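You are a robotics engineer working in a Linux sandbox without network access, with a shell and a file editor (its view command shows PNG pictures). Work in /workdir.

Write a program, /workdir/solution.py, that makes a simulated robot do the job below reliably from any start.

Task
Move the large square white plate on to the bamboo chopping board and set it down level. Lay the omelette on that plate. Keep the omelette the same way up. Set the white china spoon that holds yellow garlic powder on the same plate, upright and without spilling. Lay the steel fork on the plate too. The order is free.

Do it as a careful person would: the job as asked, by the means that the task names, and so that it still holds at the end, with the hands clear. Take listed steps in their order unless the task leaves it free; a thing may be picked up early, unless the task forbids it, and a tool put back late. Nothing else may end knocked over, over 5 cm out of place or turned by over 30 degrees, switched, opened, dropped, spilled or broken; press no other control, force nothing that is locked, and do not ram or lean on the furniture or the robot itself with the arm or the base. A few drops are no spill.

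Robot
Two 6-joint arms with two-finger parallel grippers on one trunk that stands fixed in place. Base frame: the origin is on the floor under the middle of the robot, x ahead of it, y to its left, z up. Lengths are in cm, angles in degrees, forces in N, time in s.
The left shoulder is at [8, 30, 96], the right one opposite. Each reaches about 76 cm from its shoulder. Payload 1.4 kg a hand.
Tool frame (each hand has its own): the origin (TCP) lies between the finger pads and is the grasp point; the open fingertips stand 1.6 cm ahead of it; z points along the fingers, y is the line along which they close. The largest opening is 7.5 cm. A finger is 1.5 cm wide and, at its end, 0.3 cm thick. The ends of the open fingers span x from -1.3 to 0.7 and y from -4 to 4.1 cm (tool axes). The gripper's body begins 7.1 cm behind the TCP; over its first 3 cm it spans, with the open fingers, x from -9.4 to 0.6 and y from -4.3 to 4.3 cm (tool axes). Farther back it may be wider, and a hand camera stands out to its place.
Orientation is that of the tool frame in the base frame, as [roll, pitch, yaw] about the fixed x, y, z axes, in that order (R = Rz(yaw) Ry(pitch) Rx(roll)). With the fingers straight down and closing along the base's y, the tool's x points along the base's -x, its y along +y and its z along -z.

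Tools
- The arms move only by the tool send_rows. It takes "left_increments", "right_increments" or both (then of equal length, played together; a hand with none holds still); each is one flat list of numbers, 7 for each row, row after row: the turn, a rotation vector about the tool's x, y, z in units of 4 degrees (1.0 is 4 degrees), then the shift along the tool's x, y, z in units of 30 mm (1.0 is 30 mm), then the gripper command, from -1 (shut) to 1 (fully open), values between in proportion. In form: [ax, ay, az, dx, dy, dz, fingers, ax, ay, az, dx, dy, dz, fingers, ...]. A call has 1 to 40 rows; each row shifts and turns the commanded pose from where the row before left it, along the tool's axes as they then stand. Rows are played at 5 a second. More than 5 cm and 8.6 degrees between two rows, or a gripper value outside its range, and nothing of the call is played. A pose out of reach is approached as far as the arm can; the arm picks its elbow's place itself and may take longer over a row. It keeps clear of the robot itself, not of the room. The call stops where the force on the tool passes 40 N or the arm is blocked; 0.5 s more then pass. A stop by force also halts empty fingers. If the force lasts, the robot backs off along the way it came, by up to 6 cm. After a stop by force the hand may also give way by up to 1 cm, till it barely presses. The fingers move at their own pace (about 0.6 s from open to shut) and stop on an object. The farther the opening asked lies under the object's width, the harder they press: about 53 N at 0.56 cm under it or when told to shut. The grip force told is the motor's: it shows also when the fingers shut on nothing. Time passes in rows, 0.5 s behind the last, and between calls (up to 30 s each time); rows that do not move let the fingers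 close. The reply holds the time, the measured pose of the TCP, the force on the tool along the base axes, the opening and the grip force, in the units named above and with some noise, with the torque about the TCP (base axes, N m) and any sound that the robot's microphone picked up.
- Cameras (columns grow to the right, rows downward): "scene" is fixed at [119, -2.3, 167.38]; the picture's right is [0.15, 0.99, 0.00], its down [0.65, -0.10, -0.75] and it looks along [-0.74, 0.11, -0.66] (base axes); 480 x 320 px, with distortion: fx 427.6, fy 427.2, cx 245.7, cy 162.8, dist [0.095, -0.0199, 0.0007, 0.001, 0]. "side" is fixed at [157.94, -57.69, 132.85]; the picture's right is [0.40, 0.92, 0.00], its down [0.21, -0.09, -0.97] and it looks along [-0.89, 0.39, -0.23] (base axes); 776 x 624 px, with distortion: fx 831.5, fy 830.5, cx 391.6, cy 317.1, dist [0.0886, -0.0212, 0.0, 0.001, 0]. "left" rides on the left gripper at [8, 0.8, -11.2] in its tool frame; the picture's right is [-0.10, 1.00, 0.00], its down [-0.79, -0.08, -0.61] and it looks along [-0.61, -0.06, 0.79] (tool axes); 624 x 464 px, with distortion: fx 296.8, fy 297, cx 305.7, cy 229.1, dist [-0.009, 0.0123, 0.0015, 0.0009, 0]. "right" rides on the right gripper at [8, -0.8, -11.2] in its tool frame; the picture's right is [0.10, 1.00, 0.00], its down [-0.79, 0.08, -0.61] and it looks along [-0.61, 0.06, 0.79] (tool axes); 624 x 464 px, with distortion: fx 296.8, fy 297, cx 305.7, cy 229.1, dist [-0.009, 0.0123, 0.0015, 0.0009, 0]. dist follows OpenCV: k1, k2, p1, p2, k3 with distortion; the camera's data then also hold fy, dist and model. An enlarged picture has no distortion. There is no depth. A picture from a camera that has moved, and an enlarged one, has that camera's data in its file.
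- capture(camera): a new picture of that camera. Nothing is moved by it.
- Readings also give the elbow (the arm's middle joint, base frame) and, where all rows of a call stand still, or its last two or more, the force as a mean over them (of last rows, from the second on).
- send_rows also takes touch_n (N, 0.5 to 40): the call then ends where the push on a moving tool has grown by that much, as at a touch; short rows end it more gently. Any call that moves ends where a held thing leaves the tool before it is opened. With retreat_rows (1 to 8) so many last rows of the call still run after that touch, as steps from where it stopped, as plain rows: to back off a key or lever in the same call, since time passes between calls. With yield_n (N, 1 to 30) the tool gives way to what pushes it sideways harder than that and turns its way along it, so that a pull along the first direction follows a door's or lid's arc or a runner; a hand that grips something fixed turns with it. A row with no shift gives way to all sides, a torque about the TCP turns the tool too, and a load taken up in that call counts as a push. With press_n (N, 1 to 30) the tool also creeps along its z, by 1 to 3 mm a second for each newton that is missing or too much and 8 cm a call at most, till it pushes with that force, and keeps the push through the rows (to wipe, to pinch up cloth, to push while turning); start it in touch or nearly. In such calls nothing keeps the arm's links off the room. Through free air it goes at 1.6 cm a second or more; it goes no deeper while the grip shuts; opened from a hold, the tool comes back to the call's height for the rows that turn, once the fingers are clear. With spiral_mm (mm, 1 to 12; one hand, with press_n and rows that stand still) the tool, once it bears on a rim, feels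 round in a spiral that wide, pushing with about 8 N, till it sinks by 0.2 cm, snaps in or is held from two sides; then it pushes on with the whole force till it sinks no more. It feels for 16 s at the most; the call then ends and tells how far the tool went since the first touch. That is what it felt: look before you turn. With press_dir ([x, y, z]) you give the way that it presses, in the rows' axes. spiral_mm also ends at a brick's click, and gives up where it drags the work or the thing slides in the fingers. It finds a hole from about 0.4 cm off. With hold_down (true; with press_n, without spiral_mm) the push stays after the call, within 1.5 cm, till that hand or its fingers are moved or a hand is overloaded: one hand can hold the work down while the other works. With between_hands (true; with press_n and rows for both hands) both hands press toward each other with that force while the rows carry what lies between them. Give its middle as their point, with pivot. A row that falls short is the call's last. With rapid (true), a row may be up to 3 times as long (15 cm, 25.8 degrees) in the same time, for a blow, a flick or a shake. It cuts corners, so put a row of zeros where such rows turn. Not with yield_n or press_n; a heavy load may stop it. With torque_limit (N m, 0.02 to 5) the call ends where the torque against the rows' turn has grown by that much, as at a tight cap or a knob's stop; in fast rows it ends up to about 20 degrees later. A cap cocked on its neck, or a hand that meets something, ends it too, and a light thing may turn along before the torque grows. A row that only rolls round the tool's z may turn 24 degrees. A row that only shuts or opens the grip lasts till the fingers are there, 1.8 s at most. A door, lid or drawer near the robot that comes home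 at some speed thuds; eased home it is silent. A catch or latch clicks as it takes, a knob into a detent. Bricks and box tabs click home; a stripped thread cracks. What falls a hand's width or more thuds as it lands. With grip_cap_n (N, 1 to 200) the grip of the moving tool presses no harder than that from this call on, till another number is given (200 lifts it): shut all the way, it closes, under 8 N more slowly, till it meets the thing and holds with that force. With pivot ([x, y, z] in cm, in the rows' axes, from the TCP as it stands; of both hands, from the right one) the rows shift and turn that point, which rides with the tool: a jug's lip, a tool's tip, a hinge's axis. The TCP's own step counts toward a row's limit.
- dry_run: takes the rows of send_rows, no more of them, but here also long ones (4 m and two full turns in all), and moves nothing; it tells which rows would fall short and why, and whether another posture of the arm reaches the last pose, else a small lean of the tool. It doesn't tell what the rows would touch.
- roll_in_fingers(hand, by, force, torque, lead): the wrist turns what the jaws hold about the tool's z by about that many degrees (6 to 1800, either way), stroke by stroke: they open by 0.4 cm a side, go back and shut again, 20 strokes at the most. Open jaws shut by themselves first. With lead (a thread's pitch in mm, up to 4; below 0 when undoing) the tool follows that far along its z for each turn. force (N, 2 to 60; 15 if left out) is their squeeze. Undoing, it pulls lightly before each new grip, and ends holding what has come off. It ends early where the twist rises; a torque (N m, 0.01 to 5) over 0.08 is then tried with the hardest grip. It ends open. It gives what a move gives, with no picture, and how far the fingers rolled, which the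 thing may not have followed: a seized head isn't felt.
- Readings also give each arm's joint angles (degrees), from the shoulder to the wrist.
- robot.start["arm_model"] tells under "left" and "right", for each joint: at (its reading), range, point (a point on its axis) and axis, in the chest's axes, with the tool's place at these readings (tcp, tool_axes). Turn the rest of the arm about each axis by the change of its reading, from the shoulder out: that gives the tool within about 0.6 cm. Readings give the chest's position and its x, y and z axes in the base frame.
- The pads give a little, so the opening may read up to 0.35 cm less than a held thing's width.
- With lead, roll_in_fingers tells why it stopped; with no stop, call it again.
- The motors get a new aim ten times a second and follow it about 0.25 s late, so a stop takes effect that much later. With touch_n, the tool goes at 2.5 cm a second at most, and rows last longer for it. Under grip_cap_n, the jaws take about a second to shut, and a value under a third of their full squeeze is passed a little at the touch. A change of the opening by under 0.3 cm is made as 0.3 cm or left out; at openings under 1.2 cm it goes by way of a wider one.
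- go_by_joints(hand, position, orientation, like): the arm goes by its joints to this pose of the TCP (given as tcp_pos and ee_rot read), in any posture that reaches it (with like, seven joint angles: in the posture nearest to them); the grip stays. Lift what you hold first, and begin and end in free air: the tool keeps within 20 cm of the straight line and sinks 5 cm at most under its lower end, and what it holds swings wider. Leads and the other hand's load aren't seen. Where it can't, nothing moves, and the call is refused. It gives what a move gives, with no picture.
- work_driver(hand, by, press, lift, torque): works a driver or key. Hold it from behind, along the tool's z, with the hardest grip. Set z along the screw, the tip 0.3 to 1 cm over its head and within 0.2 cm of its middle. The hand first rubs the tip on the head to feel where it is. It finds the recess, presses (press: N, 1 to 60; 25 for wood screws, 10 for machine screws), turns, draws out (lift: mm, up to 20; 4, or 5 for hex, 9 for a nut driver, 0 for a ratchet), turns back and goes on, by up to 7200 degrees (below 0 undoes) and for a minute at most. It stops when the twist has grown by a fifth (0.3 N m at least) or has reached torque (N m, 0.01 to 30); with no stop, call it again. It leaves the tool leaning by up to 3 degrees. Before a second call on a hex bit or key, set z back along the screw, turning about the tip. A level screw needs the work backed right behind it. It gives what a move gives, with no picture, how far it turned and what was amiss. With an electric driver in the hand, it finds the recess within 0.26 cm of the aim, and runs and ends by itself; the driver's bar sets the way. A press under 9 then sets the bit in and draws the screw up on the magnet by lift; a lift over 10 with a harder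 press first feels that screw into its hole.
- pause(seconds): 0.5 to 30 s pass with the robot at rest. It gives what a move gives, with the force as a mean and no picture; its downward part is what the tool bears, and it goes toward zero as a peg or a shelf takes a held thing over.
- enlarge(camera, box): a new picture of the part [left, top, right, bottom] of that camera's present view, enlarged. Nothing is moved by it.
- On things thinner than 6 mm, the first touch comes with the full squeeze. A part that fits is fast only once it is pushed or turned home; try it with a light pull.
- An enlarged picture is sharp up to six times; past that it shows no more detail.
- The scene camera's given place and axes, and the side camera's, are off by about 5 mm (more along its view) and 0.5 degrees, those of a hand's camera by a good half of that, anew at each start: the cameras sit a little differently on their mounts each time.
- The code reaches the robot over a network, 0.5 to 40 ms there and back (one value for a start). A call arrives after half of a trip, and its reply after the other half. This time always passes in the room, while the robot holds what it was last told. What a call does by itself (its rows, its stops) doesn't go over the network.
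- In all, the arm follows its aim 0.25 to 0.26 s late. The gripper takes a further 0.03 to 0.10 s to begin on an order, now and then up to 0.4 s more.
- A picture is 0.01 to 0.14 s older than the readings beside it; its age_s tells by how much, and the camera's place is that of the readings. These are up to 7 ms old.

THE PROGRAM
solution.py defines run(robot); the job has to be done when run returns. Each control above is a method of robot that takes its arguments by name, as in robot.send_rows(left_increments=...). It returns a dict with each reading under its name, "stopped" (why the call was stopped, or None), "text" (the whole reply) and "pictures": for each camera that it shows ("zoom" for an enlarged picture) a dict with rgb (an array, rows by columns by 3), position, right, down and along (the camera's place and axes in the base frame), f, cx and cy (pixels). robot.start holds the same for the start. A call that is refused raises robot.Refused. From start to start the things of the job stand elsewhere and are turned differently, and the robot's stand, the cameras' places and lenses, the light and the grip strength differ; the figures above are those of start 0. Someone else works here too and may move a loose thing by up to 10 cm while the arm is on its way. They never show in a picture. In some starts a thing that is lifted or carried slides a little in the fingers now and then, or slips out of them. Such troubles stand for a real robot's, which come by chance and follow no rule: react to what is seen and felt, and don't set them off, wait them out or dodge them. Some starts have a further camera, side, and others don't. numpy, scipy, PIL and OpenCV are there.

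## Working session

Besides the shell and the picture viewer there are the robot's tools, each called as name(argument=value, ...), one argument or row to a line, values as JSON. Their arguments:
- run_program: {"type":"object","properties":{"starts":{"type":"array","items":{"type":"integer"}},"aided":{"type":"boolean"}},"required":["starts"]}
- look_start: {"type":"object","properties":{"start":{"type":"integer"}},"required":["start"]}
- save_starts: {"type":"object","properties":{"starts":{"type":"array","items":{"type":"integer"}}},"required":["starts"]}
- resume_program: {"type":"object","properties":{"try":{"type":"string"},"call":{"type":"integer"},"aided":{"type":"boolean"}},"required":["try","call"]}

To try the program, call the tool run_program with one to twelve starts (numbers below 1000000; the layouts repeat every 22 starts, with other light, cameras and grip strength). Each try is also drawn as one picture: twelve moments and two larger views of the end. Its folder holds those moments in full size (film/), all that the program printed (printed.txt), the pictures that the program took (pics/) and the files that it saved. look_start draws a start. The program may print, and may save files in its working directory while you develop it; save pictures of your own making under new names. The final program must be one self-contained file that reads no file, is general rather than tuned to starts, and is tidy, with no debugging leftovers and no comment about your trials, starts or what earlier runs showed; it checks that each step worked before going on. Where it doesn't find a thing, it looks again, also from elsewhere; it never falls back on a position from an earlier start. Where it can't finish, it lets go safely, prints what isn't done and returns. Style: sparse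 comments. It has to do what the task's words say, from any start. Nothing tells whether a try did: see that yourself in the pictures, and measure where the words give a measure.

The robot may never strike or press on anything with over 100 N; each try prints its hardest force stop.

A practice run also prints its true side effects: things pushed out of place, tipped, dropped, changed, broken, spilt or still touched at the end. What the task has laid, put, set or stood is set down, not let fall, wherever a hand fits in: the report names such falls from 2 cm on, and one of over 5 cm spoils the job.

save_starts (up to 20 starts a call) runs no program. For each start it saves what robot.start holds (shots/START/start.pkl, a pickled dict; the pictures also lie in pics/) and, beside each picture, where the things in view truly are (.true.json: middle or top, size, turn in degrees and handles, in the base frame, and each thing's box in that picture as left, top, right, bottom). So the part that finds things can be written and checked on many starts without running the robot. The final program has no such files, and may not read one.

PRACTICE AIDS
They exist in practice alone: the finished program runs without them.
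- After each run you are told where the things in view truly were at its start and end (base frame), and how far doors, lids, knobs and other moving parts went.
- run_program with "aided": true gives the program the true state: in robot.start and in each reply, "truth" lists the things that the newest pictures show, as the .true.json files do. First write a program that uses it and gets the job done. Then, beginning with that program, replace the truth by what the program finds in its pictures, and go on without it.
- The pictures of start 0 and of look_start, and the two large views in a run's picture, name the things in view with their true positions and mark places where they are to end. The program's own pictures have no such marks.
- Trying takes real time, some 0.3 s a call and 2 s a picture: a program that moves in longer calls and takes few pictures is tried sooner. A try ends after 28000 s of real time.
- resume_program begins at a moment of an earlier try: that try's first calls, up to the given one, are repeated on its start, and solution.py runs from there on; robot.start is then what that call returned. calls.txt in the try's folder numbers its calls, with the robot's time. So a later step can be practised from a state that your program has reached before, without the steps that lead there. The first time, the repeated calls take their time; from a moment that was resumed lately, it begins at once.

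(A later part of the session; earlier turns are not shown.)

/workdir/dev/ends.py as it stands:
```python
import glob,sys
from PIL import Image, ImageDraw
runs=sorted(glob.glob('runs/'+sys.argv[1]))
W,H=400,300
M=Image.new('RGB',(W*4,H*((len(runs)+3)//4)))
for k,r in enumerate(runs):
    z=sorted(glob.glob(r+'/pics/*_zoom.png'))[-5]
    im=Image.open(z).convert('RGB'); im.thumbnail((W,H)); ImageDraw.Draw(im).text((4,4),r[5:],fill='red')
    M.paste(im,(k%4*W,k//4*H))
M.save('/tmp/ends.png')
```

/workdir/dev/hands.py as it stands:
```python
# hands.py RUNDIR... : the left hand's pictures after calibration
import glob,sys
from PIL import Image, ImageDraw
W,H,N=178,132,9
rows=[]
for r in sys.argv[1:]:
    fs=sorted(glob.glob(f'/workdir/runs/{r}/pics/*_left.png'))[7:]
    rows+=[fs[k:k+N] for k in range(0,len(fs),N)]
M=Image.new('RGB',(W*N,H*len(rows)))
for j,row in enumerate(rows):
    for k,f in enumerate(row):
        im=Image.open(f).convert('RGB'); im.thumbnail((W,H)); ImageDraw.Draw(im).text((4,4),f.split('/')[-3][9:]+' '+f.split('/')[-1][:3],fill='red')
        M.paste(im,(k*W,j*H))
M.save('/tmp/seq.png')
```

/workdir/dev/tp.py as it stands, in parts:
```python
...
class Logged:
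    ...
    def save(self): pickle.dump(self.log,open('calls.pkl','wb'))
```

run_program(
  starts=[572,573,574,575,576,577,578,579,580,581,582],
)

```text
start 572: the program ran to its end; ended at 419 s after 197 calls; force stops 0; side effects: none; picture: runs/081_start572/film.png
truly, at the start (base frame, cm): square dinner plate middle [50.0, -12.0, 93.1], turned -90.0 degrees; chopping board top [50.7, 10.5, 91.7], turned 0.0 degrees; omelette middle [46.5, 33.0, 91.0]; china garlic spoon middle [57.9, 30.4, 91.4], turned 100.0 degrees; fork middle [35.4, 42.6, 91.1], turned 83.0 degrees; bamboo chopping board middle [49.0, 13.0, 90.9], turned 0.0 degrees; kitchen scale tare button middle [39.4, -17.5, 91.9], slid to -0.0 (shut 0.0, open 0.2); kitchen scale middle [48.0, -12.0, 90.9], turned -90.0 degrees
truly, at the end (base frame, cm): square dinner plate middle [49.0, 11.8, 93.0], turned -90.0 degrees; chopping board top [50.7, 10.5, 91.7], turned 0.0 degrees; omelette middle [47.6, 7.6, 93.6]; china garlic spoon middle [52.4, 15.4, 93.9], turned 160.0 degrees; fork middle [49.1, 12.1, 94.1], turned -23.0 degrees; bamboo chopping board middle [49.0, 13.0, 90.9], turned 0.0 degrees
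truly, parts that move: kitchen scale tare button slides from 0 (shut) to 2 (open) mm: -0 at the start, -0 to -0 on the way, -0 at the end; top right island drawer slides from 0 (shut) to 475 (open) mm: 0 at the start, 0 to 0 on the way, 0 at the end; second right island drawer slides from 0 (shut) to 475 (open) mm: 0 at the start, 0 to 0 on the way, 0 at the end; island cupboard door turns from 0 (shut) to 108 (open) degrees: 0 at the start, 0 to 0 on the way, 0 at the end

start 573: the program ran to its end; ended at 319 s after 161 calls; force stops 0; side effects: none; picture: runs/081_start573/film.png
truly, at the start (base frame, cm): square dinner plate middle [55.0, -22.0, 93.1], turned -90.0 degrees; chopping board top [55.7, 0.5, 91.7], turned 0.0 degrees; omelette middle [51.5, 23.0, 91.0]; china garlic spoon middle [58.8, 29.0, 91.4], turned 113.0 degrees; fork middle [41.5, 28.7, 91.1], turned -78.0 degrees; kitchen scale middle [53.0, -22.0, 90.9], turned -90.0 degrees; top right island drawer middle [62.7, -28.0, 77.9], slid to 0.0 (shut 0.0, open 47.5); bamboo chopping board middle [54.0, 3.0, 90.9], turned 0.0 degrees; island cupboard door middle [42.9, 29.9, 51.0], turned to 0.0 degrees (shut 0.0, open 108.0); second right island drawer middle [62.7, -28.0, 63.5], slid to 0.0 (shut 0.0, open 47.5)
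truly, at the end (base frame, cm): square dinner plate middle [54.5, 1.5, 93.0], turned -76.0 degrees; chopping board top [55.7, 0.5, 91.7], turned 0.0 degrees; omelette middle [50.9, -1.9, 93.6]; china garlic spoon middle [58.5, 4.6, 93.9], turned 150.0 degrees; fork middle [54.5, 2.5, 94.0], turned -29.0 degrees; kitchen scale tare button middle [44.4, -27.5, 91.9], slid to -0.0 (shut 0.0, open 0.2); kitchen scale middle [53.0, -22.0, 90.9], turned -90.0 degrees
truly, parts that move: top right island drawer slides from 0 (shut) to 475 (open) mm: 0 at the start, 0 to 0 on the way, 0 at the end; island cupboard door turns from 0 (shut) to 108 (open) degrees: 0 at the start, 0 to 0 on the way, 0 at the end; second right island drawer slides from 0 (shut) to 475 (open) mm: 0 at the start, 0 to 0 on the way, 0 at the end; kitchen scale tare button slides from 0 (shut) to 2 (open) mm: -0 at the start, -0 to -0 on the way, -0 at the end

start 574: the program ran to its end; ended at 302 s after 163 calls; force stops 0; side effects: none; picture: runs/081_start574/film.png
truly, at the start (base frame, cm): square dinner plate middle [50.0, -12.0, 93.1], turned -90.0 degrees; chopping board top [50.7, 10.5, 91.7], turned 0.0 degrees; omelette middle [46.5, 33.0, 91.0]; china garlic spoon middle [54.1, 41.5, 91.4], turned 93.0 degrees; fork middle [38.3, 38.6, 91.1], turned -132.0 degrees; bamboo chopping board middle [49.0, 13.0, 90.9], turned 0.0 degrees; kitchen scale tare button middle [39.4, -17.5, 91.9], slid to -0.0 (shut 0.0, open 0.2); kitchen scale middle [48.0, -12.0, 90.9], turned -90.0 degrees
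truly, at the end (base frame, cm): square dinner plate middle [48.8, 11.4, 93.0], turned -90.0 degrees; chopping board top [50.7, 10.5, 91.7], turned 0.0 degrees; omelette middle [46.9, 7.5, 93.5]; china garlic spoon middle [49.6, 16.0, 93.9], turned -29.0 degrees; fork middle [49.5, 11.8, 94.1], turned 157.0 degrees; kitchen scale tare button middle [39.4, -17.5, 91.9], slid to -0.0 (shut 0.0, open 0.2); bamboo chopping board middle [49.0, 13.0, 90.9], turned 0.0 degrees; kitchen scale middle [48.0, -12.0, 90.9], turned -90.0 degrees
truly, parts that move: kitchen scale tare button slides from 0 (shut) to 2 (open) mm: -0 at the start, -0 to -0 on the way, -0 at the end; top right island drawer slides from 0 (shut) to 475 (open) mm: 0 at the start, 0 to 0 on the way, 0 at the end; second right island drawer slides from 0 (shut) to 475 (open) mm: 0 at the start, 0 to 0 on the way, 0 at the end; island cupboard door turns from 0 (shut) to 108 (open) degrees: 0 at the start, 0 to 0 on the way, 0 at the end

start 575: the program ran to its end; ended at 300 s after 166 calls; force stops 0; side effects: none; picture: runs/081_start575/film.png
truly, at the start (base frame, cm): square dinner plate middle [55.0, -7.0, 93.1], turned -90.0 degrees; chopping board top [55.7, 15.5, 91.7], turned 0.0 degrees; omelette middle [51.5, 38.0, 91.0]; china garlic spoon middle [62.0, 39.9, 91.4], turned -90.0 degrees; fork middle [43.0, 42.0, 91.1], turned -90.0 degrees; kitchen scale tare button middle [44.4, -12.5, 91.9], slid to -0.0 (shut 0.0, open 0.2); bamboo chopping board middle [54.0, 18.0, 90.9], turned 0.0 degrees; kitchen scale middle [53.0, -7.0, 90.9], turned -90.0 degrees; top right island drawer middle [62.7, -13.0, 77.9], slid to 0.0 (shut 0.0, open 47.5); island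 cupboard door middle [42.9, 44.9, 51.0], turned to 0.0 degrees (shut 0.0, open 108.0); second right island drawer middle [62.7, -13.0, 63.5], slid to 0.0 (shut 0.0, open 47.5)
truly, at the end (base frame, cm): square dinner plate middle [54.0, 16.7, 93.0], turned -90.0 degrees; chopping board top [55.7, 15.5, 91.7], turned 0.0 degrees; omelette middle [52.1, 12.7, 93.6]; china garlic spoon middle [54.0, 21.7, 93.9], turned -27.0 degrees; fork middle [54.8, 17.6, 94.1], turned 165.0 degrees; bamboo chopping board middle [54.0, 18.0, 90.9], turned 0.0 degrees; kitchen scale tare button middle [44.4, -12.5, 91.9], slid to -0.0 (shut 0.0, open 0.2)
truly, parts that move: kitchen scale tare button slides from 0 (shut) to 2 (open) mm: -0 at the start, -0 to -0 on the way, -0 at the end; top right island drawer slides from 0 (shut) to 475 (open) mm: 0 at the start, 0 to 0 on the way, 0 at the end; island cupboard door turns from 0 (shut) to 108 (open) degrees: 0 at the start, 0 to 0 on the way, 0 at the end; second right island drawer slides from 0 (shut) to 475 (open) mm: 0 at the start, 0 to 0 on the way, 0 at the end

start 576: the program ran to its end; ended at 304 s after 164 calls; force stops 0; side effects: none; picture: runs/081_start576/film.png
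truly, at the start (base frame, cm): square dinner plate middle [55.0, -7.0, 93.1], turned -90.0 degrees; chopping board top [55.7, 15.5, 91.7], turned 0.0 degrees; omelette middle [51.5, 38.0, 91.0]; china garlic spoon middle [61.9, 47.1, 91.4], turned 97.0 degrees; fork middle [46.0, 55.9, 91.1], turned -74.0 degrees; kitchen scale tare button middle [44.4, -12.5, 91.9], slid to -0.0 (shut 0.0, open 0.2); bamboo chopping board middle [54.0, 18.0, 90.9], turned 0.0 degrees; kitchen scale middle [53.0, -7.0, 90.9], turned -90.0 degrees; top right island drawer middle [62.7, -13.0, 77.9], slid to 0.0 (shut 0.0, open 47.5); island cupboard door middle [42.9, 44.9, 51.0], turned to 0.0 degrees (shut 0.0, open 108.0); second right island drawer middle [62.7, -13.0, 63.5], slid to 0.0 (shut 0.0, open 47.5)
truly, at the end (base frame, cm): square dinner plate middle [53.9, 16.6, 93.0], turned -90.0 degrees; chopping board top [55.7, 15.5, 91.7], turned 0.0 degrees; omelette middle [51.7, 12.8, 93.6]; china garlic spoon middle [54.0, 22.0, 93.9], turned -34.0 degrees; fork middle [54.7, 17.3, 94.1], turned 162.0 degrees; bamboo chopping board middle [54.0, 18.0, 90.9], turned 0.0 degrees; kitchen scale tare button middle [44.4, -12.5, 91.9], slid to -0.0 (shut 0.0, open 0.2)
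truly, parts that move: kitchen scale tare button slides from 0 (shut) to 2 (open) mm: -0 at the start, -0 to -0 on the way, -0 at the end; top right island drawer slides from 0 (shut) to 475 (open) mm: 0 at the start, 0 to 0 on the way, 0 at the end; island cupboard door turns from 0 (shut) to 108 (open) degrees: 0 at the start, 0 to 0 on the way, 0 at the end; second right island drawer slides from 0 (shut) to 475 (open) mm: 0 at the start, 0 to 0 on the way, 0 at the end

start 577: the program ran to its end; ended at 302 s after 161 calls; force stops 0; side effects: none; picture: runs/081_start577/film.png
truly, at the start (base frame, cm): square dinner plate middle [50.0, -12.0, 93.1], turned -90.0 degrees; chopping board top [50.7, 10.5, 91.7], turned 0.0 degrees; omelette middle [46.5, 33.0, 91.0]; china garlic spoon middle [48.3, 41.4, 91.4], turned 47.0 degrees; fork middle [35.0, 41.0, 91.1], turned -90.0 degrees; bamboo chopping board middle [49.0, 13.0, 90.9], turned 0.0 degrees; kitchen scale tare button middle [39.4, -17.5, 91.9], slid to -0.0 (shut 0.0, open 0.2); kitchen scale middle [48.0, -12.0, 90.9], turned -90.0 degrees
truly, at the end (base frame, cm): square dinner plate middle [49.2, 11.4, 93.0], turned -90.0 degrees; chopping board top [50.7, 10.5, 91.7], turned 0.0 degrees; omelette middle [46.8, 7.7, 93.6]; china garlic spoon middle [49.8, 16.0, 93.9], turned -25.0 degrees; fork middle [49.7, 11.6, 94.1], turned 157.0 degrees; kitchen scale tare button middle [39.4, -17.5, 91.9], slid to -0.0 (shut 0.0, open 0.2); bamboo chopping board middle [49.0, 13.0, 90.9], turned 0.0 degrees
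truly, parts that move: kitchen scale tare button slides from 0 (shut) to 2 (open) mm: -0 at the start, -0 to -0 on the way, -0 at the end; top right island drawer slides from 0 (shut) to 475 (open) mm: 0 at the start, 0 to 0 on the way, 0 at the end; second right island drawer slides from 0 (shut) to 475 (open) mm: 0 at the start, 0 to 0 on the way, 0 at the end; island cupboard door turns from 0 (shut) to 108 (open) degrees: 0 at the start, 0 to 0 on the way, 0 at the end

start 578: the program ran to its end; ended at 299 s after 158 calls; force stops 0; side effects: none; picture: runs/081_start578/film.png
truly, at the start (base frame, cm): square dinner plate middle [50.0, -12.0, 93.1], turned -90.0 degrees; chopping board top [50.7, 10.5, 91.7], turned 0.0 degrees; omelette middle [46.5, 33.0, 91.0]; china garlic spoon middle [55.1, 38.8, 91.4], turned -90.0 degrees; fork middle [43.9, 44.9, 91.1], turned 70.0 degrees; bamboo chopping board middle [49.0, 13.0, 90.9], turned 0.0 degrees; kitchen scale tare button middle [39.4, -17.5, 91.9], slid to -0.0 (shut 0.0, open 0.2); kitchen scale middle [48.0, -12.0, 90.9], turned -90.0 degrees
truly, at the end (base frame, cm): square dinner plate middle [49.2, 11.4, 93.0], turned -90.0 degrees; chopping board top [50.7, 10.5, 91.7], turned 0.0 degrees; omelette middle [46.3, 7.7, 93.6]; china garlic spoon middle [52.1, 15.9, 93.9], turned 162.0 degrees; fork middle [48.3, 12.5, 94.1], turned -27.0 degrees; kitchen scale tare button middle [39.4, -17.5, 91.9], slid to -0.0 (shut 0.0, open 0.2); bamboo chopping board middle [49.0, 13.0, 90.9], turned 0.0 degrees
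truly, parts that move: kitchen scale tare button slides from 0 (shut) to 2 (open) mm: -0 at the start, -0 to -0 on the way, -0 at the end; top right island drawer slides from 0 (shut) to 475 (open) mm: 0 at the start, 0 to 0 on the way, 0 at the end; second right island drawer slides from 0 (shut) to 475 (open) mm: 0 at the start, 0 to 0 on the way, 0 at the end; island cupboard door turns from 0 (shut) to 108 (open) degrees: 0 at the start, 0 to 0 on the way, 0 at the end

start 579: the program ran to its end; ended at 287 s after 161 calls; force stops 0; side effects: none; picture: runs/081_start579/film.png
truly, at the start (base frame, cm): square dinner plate middle [50.0, -12.0, 93.1], turned -90.0 degrees; chopping board top [50.7, 10.5, 91.7], turned 0.0 degrees; omelette middle [46.5, 33.0, 91.0]; china garlic spoon middle [52.1, 29.6, 91.4], turned -136.0 degrees; fork middle [41.3, 41.4, 91.1], turned 177.0 degrees; bamboo chopping board middle [49.0, 13.0, 90.9], turned 0.0 degrees; kitchen scale tare button middle [39.4, -17.5, 91.9], slid to -0.0 (shut 0.0, open 0.2); kitchen scale middle [48.0, -12.0, 90.9], turned -90.0 degrees
truly, at the end (base frame, cm): square dinner plate middle [48.9, 11.7, 93.0], turned -90.0 degrees; chopping board top [50.7, 10.5, 91.7], turned 0.0 degrees; omelette middle [48.2, 7.2, 93.6]; china garlic spoon middle [52.3, 15.3, 93.9], turned 158.0 degrees; fork middle [49.6, 12.0, 94.1], turned 157.0 degrees; kitchen scale tare button middle [39.4, -17.5, 91.9], slid to -0.0 (shut 0.0, open 0.2); bamboo chopping board middle [49.0, 13.0, 90.9], turned 0.0 degrees
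truly, parts that move: kitchen scale tare button slides from 0 (shut) to 2 (open) mm: -0 at the start, -0 to -0 on the way, -0 at the end; top right island drawer slides from 0 (shut) to 475 (open) mm: 0 at the start, 0 to 0 on the way, 0 at the end; second right island drawer slides from 0 (shut) to 475 (open) mm: 0 at the start, 0 to 0 on the way, 0 at the end; island cupboard door turns from 0 (shut) to 108 (open) degrees: 0 at the start, 0 to 0 on the way, 0 at the end

start 580: the program ran to its end; ended at 283 s after 159 calls; force stops 0; side effects: none; picture: runs/081_start580/film.png
truly, at the start (base frame, cm): square dinner plate middle [50.0, -12.0, 93.1], turned -90.0 degrees; chopping board top [50.7, 10.5, 91.7], turned 0.0 degrees; omelette middle [46.5, 33.0, 91.0]; china garlic spoon middle [55.4, 36.6, 91.4], turned -45.0 degrees; fork middle [36.4, 38.3, 91.1], turned -98.0 degrees; bamboo chopping board middle [49.0, 13.0, 90.9], turned 0.0 degrees; kitchen scale tare button middle [39.4, -17.5, 91.9], slid to -0.0 (shut 0.0, open 0.2); kitchen scale middle [48.0, -12.0, 90.9], turned -90.0 degrees
truly, at the end (base frame, cm): square dinner plate middle [49.3, 11.8, 93.0], turned -90.0 degrees; chopping board top [50.7, 10.5, 91.7], turned 0.0 degrees; omelette middle [48.3, 6.9, 93.6]; china garlic spoon middle [50.0, 16.2, 93.9], turned -22.0 degrees; fork middle [49.6, 12.0, 94.1], turned 157.0 degrees; kitchen scale tare button middle [39.4, -17.5, 91.9], slid to -0.0 (shut 0.0, open 0.2); bamboo chopping board middle [49.0, 13.0, 90.9], turned 0.0 degrees
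truly, parts that move: kitchen scale tare button slides from 0 (shut) to 2 (open) mm: -0 at the start, -0 to -0 on the way, -0 at the end; top right island drawer slides from 0 (shut) to 475 (open) mm: 0 at the start, 0 to 0 on the way, 0 at the end; second right island drawer slides from 0 (shut) to 475 (open) mm: 0 at the start, 0 to 0 on the way, 0 at the end; island cupboard door turns from 0 (shut) to 108 (open) degrees: 0 at the start, 0 to 0 on the way, 0 at the end

start 581: the program ran to its end; ended at 296 s after 158 calls; force stops 0; side effects: none; picture: runs/081_start581/film.png
truly, at the start (base frame, cm): square dinner plate middle [50.0, -12.0, 93.1], turned -90.0 degrees; chopping board top [50.7, 10.5, 91.7], turned 0.0 degrees; omelette middle [46.5, 33.0, 91.0]; china garlic spoon middle [56.4, 43.0, 91.4], turned 178.0 degrees; fork middle [42.7, 47.6, 91.1], turned -74.0 degrees; bamboo chopping board middle [49.0, 13.0, 90.9], turned 0.0 degrees; kitchen scale tare button middle [39.4, -17.5, 91.9], slid to -0.0 (shut 0.0, open 0.2); kitchen scale middle [48.0, -12.0, 90.9], turned -90.0 degrees
truly, at the end (base frame, cm): square dinner plate middle [49.1, 11.9, 93.0], turned -90.0 degrees; chopping board top [50.7, 10.5, 91.7], turned 0.0 degrees; omelette middle [48.2, 7.4, 93.6]; china garlic spoon middle [51.8, 15.6, 93.9], turned 156.0 degrees; fork middle [49.2, 12.4, 94.1], turned 157.0 degrees; bamboo chopping board middle [49.0, 13.0, 90.9], turned 0.0 degrees; kitchen scale middle [48.0, -12.0, 90.9], turned -90.0 degrees
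truly, parts that move: kitchen scale tare button slides from 0 (shut) to 2 (open) mm: -0 at the start, -0 to -0 on the way, -0 at the end; top right island drawer slides from 0 (shut) to 475 (open) mm: 0 at the start, 0 to 0 on the way, 0 at the end; second right island drawer slides from 0 (shut) to 475 (open) mm: 0 at the start, 0 to 0 on the way, 0 at the end

start 582: the program ran to its end; ended at 298 s after 160 calls; force stops 0; side effects: none; picture: runs/081_start582/film.png
truly, at the start (base frame, cm): square dinner plate middle [50.0, -12.0, 93.1], turned -90.0 degrees; chopping board top [50.7, 10.5, 91.7], turned 0.0 degrees; omelette middle [46.5, 33.0, 91.0]; china garlic spoon middle [55.0, 39.7, 91.4], turned 38.0 degrees; fork middle [37.5, 43.9, 91.1], turned 83.0 degrees; bamboo chopping board middle [49.0, 13.0, 90.9], turned 0.0 degrees; kitchen scale tare button middle [39.4, -17.5, 91.9], slid to -0.0 (shut 0.0, open 0.2); kitchen scale middle [48.0, -12.0, 90.9], turned -90.0 degrees
truly, at the end (base frame, cm): square dinner plate middle [49.2, 11.9, 93.0], turned -90.0 degrees; chopping board top [50.7, 10.5, 91.7], turned 0.0 degrees; omelette middle [48.4, 7.3, 93.6]; china garlic spoon middle [49.4, 16.6, 93.9], turned -23.0 degrees; fork middle [49.2, 12.3, 94.1], turned -23.0 degrees; kitchen scale tare button middle [39.4, -17.5, 91.9], slid to -0.0 (shut 0.0, open 0.2); bamboo chopping board middle [49.0, 13.0, 90.9], turned 0.0 degrees
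truly, parts that move: kitchen scale tare button slides from 0 (shut) to 2 (open) mm: -0 at the start, -0 to -0 on the way, -0 at the end; top right island drawer slides from 0 (shut) to 475 (open) mm: 0 at the start, 0 to 0 on the way, 0 at the end; second right island drawer slides from 0 (shut) to 475 (open) mm: 0 at the start, 0 to 0 on the way, 0 at the end; island cupboard door turns from 0 (shut) to 108 (open) degrees: 0 at the start, 0 to 0 on the way, 0 at the end
```

```bash
cd /workdir && python3 dev/ends.py '081_*' && python3 dev/hands.py 081_start572; for d in runs/081_*; do echo -n "[$(cat $d/printed.txt | head -3)]"; done
```

```text
[][][][][][][][][][][]
```

View /tmp/ends.png

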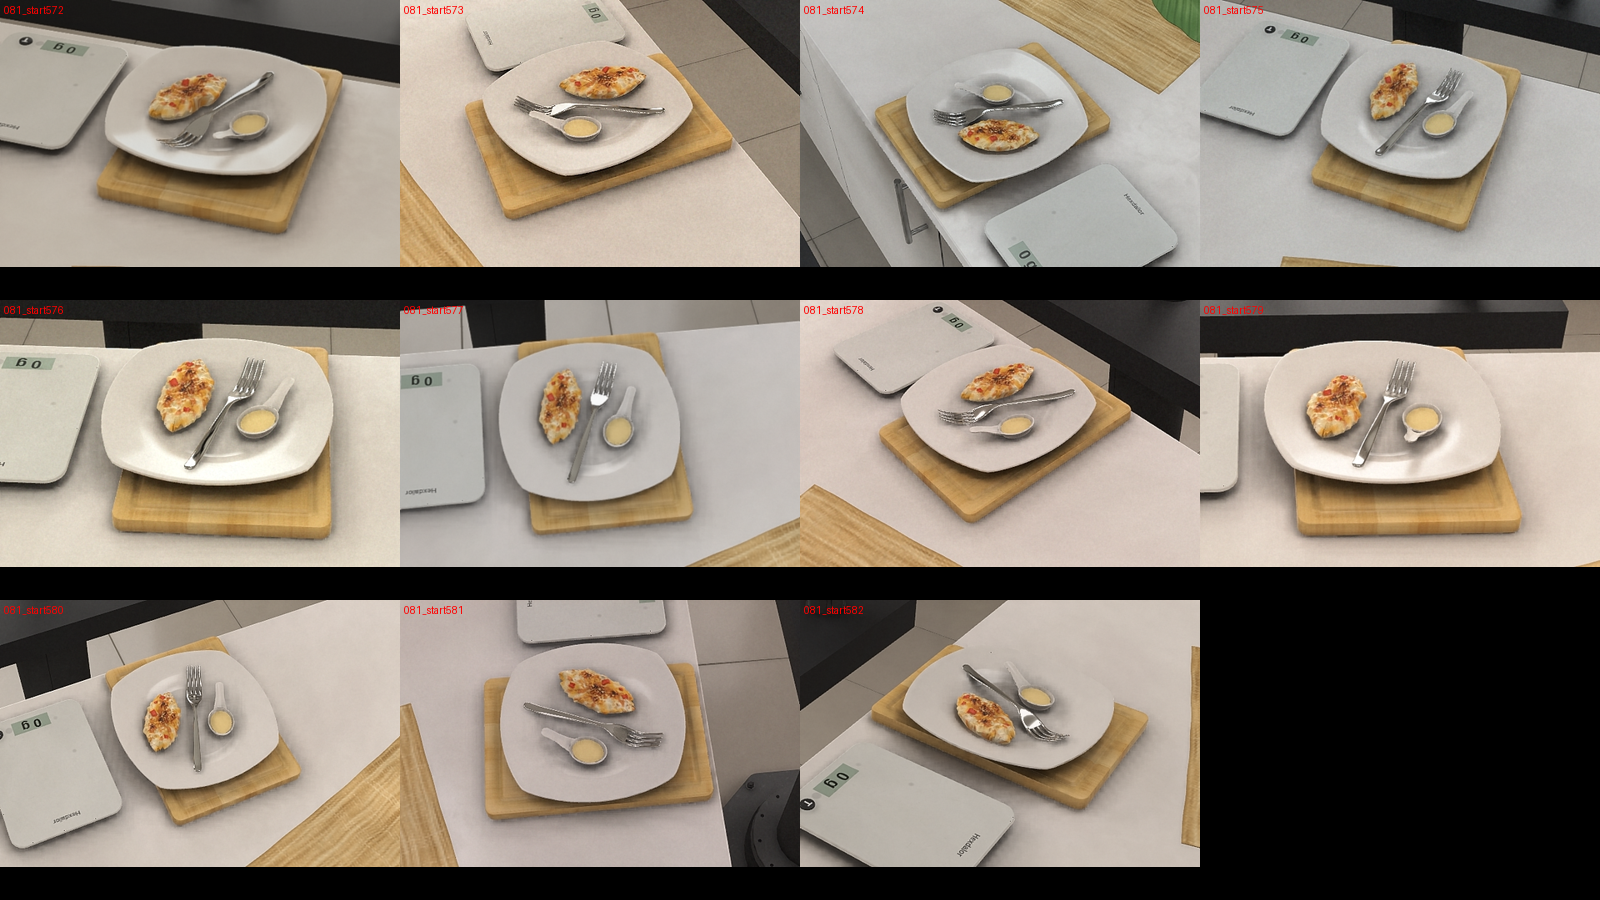

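View /tmp/seq.png

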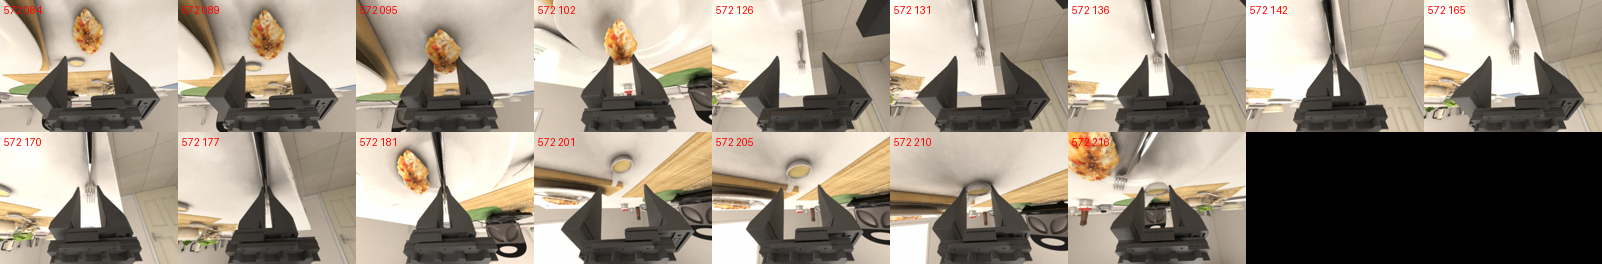

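```bash
cd /workdir && cat dev/ends.py; ls runs/081_start579/pics | grep png | tail -6; python3 - <<'E'
from PIL import Image, ImageDraw
import glob
W=Image.new('RGB',(1600,1000))
for k,r in enumerate(('081_start579','081_start572')):
    fs=sorted(glob.glob(f'runs/{r}/pics/*_zoom.png'))
    for j,f in enumerate((fs[-5],fs[-3])):
        im=Image.open(f).convert('RGB'); im.thumbnail((800,500))
        ImageDraw.Draw(im).text((4,4),f,fill='red'); W.paste(im,(800*j,500*k))
W.save('/tmp/seq.png')
E
```

```text
import glob,sys
from PIL import Image, ImageDraw
runs=sorted(glob.glob('runs/'+sys.argv[1]))
W,H=400,300
M=Image.new('RGB',(W*4,H*((len(runs)+3)//4)))
for k,r in enumerate(runs):
    z=sorted(glob.glob(r+'/pics/*_zoom.png'))[-5]
    im=Image.open(z).convert('RGB'); im.thumbnail((W,H)); ImageDraw.Draw(im).text((4,4),r[5:],fill='red')
    M.paste(im,(k%4*W,k//4*H))
M.save('/tmp/ends.png')
176_zoom.png
186_zoom.png
187_zoom.png
188_zoom.png
189_zoom.png
190_zoom.png
```

View /tmp/seq.png

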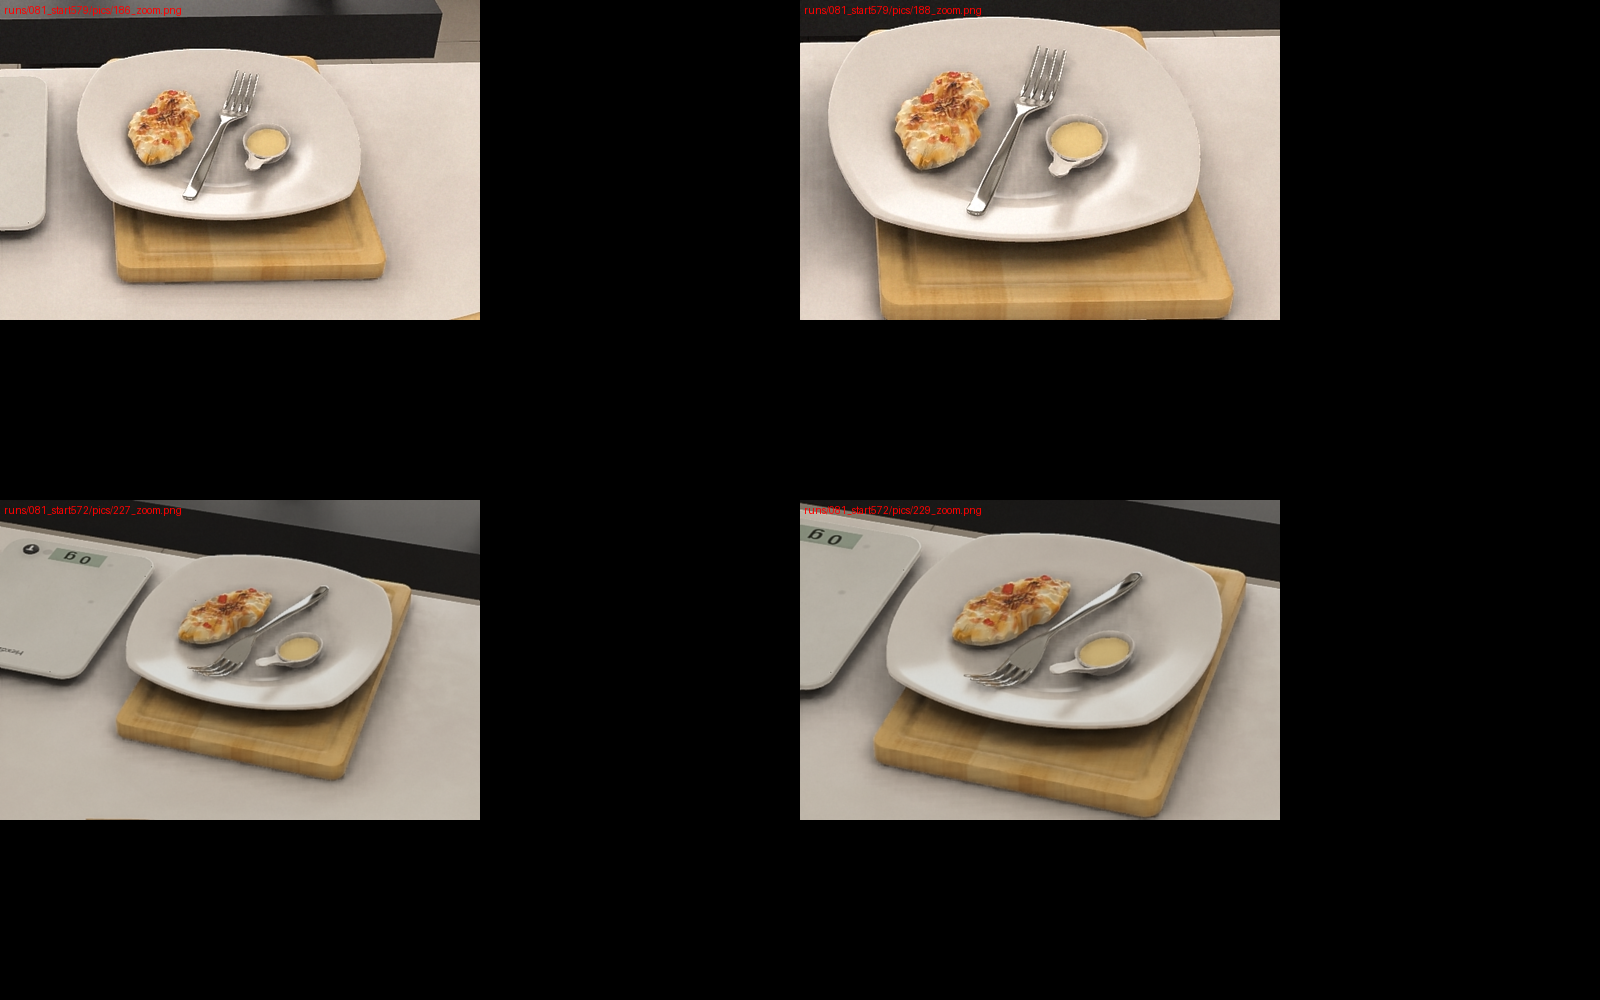

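```bash
cd /workdir && python3 - <<'E'
from PIL import Image, ImageDraw
import glob
r='081_start579'
fs=sorted(glob.glob(f'runs/{r}/pics/*_left.png'))
print([f[-12:] for f in fs])
L=fs[7:]
sel=[L[1],L[2],L[3],L[7],L[11]]
allp=sorted(glob.glob(f'runs/{r}/pics/*.png'))
W=Image.new('RGB',(1600,700))
for k,f in enumerate(sel):
    im=Image.open(f).convert('RGB').crop((130,0,490,340)).resize((320,302))
    ImageDraw.Draw(im).text((4,4),f[-12:],fill='red'); W.paste(im,(320*k,0))
    z=allp[allp.index(f)+1]
    im=Image.open(z).convert('RGB').crop((80,0,400,320)); ImageDraw.Draw(im).text((4,4),z[-12:],fill='red'); W.paste(im,(320*k,320))
W.save('/tmp/seq.png')
E
```

```text
['000_left.png', '012_left.png', '016_left.png', '019_left.png', '023_left.png', '026_left.png', '030_left.png', '081_left.png', '086_left.png', '092_left.png', '099_left.png', '123_left.png', '128_left.png', '134_left.png', '140_left.png', '160_left.png', '164_left.png', '170_left.png', '175_left.png']
```

View /tmp/seq.png

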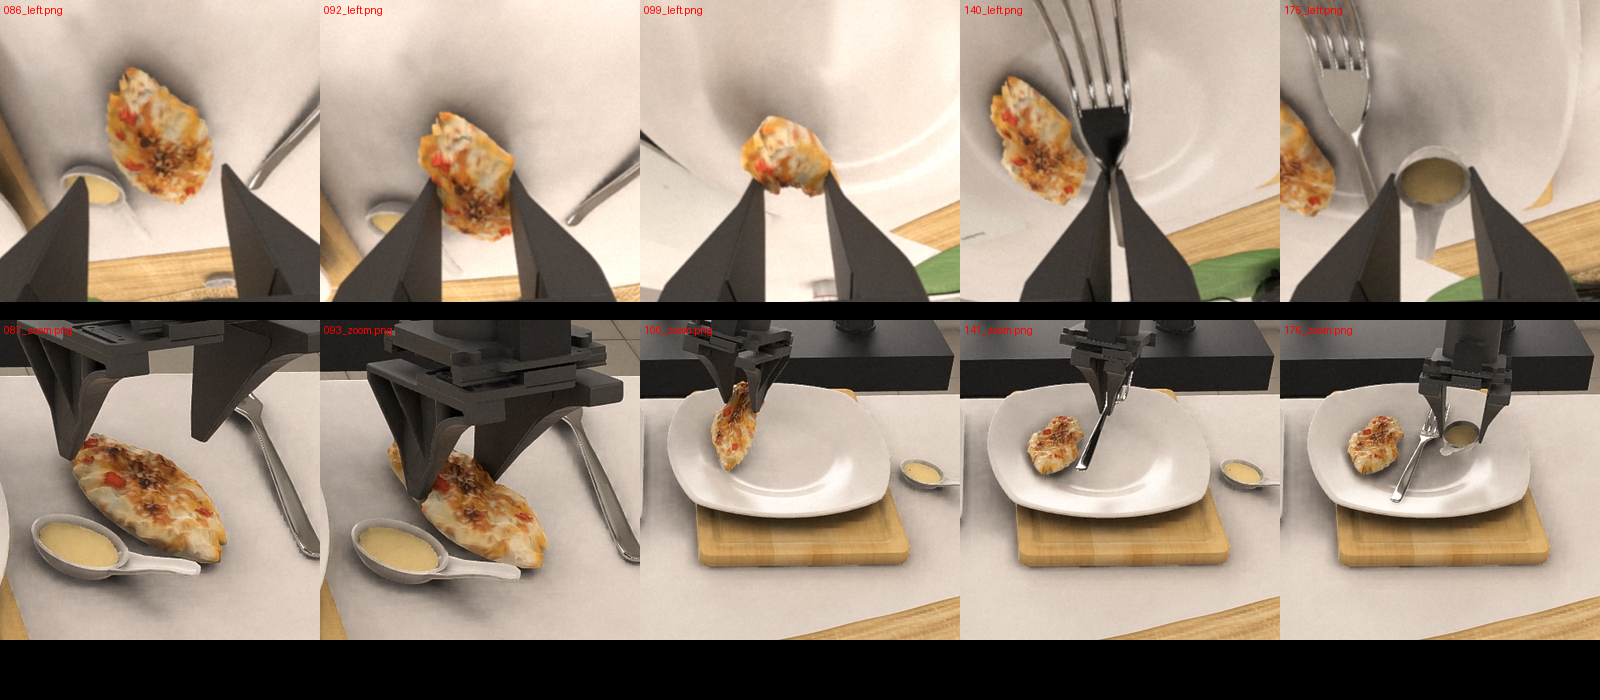

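View /workdir/runs/081_start579/film.png

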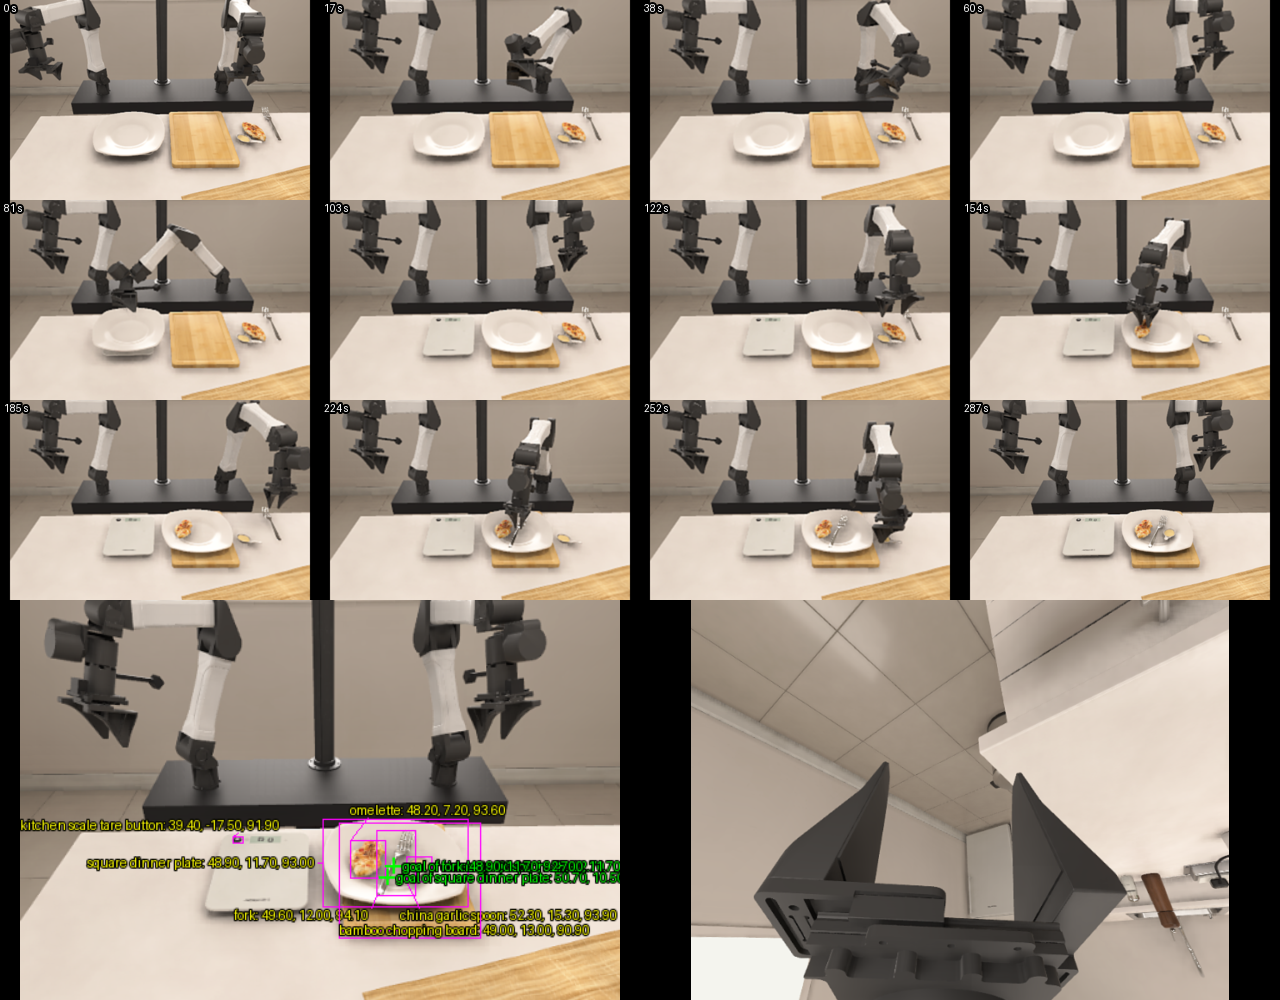

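```bash
cd /workdir && python3 - <<'E'
from PIL import Image, ImageDraw
import glob,re
runs=[r for r in sorted(glob.glob('runs/*_start*')) if int(r.split('start')[1])%22==579%22 and len(glob.glob(r+'/pics/*_left.png'))>=18]
print(runs)
runs=runs[-8:]
W=Image.new('RGB',(1600,820))
for k,r in enumerate(runs):
    z=sorted(glob.glob(r+'/pics/*_zoom.png'))
    im=Image.open(z[-3]).convert('RGB'); im.thumbnail((400,270)); ImageDraw.Draw(im).text((4,4),r[5:],fill='red'); W.paste(im,(k%4*400,k//4*410))
    L=sorted(glob.glob(r+'/pics/*_left.png'))[7:]
    for j,f in enumerate(L[1:4]):
        im=Image.open(f).convert('RGB').crop((160,0,460,300)).resize((133,133)); W.paste(im,(k%4*400+133*j,k//4*410+270))
W.save('/tmp/seq.png')
E
```

```text
['runs/012_start7', 'runs/013_start7', 'runs/017_start95', 'runs/019_start117', 'runs/033_start315', 'runs/039_start491', 'runs/040_start403', 'runs/042_start513', 'runs/050_start535', 'runs/056_start535', 'runs/057_start535', 'runs/060_start535', 'runs/062_start557', 'runs/081_start579']
```

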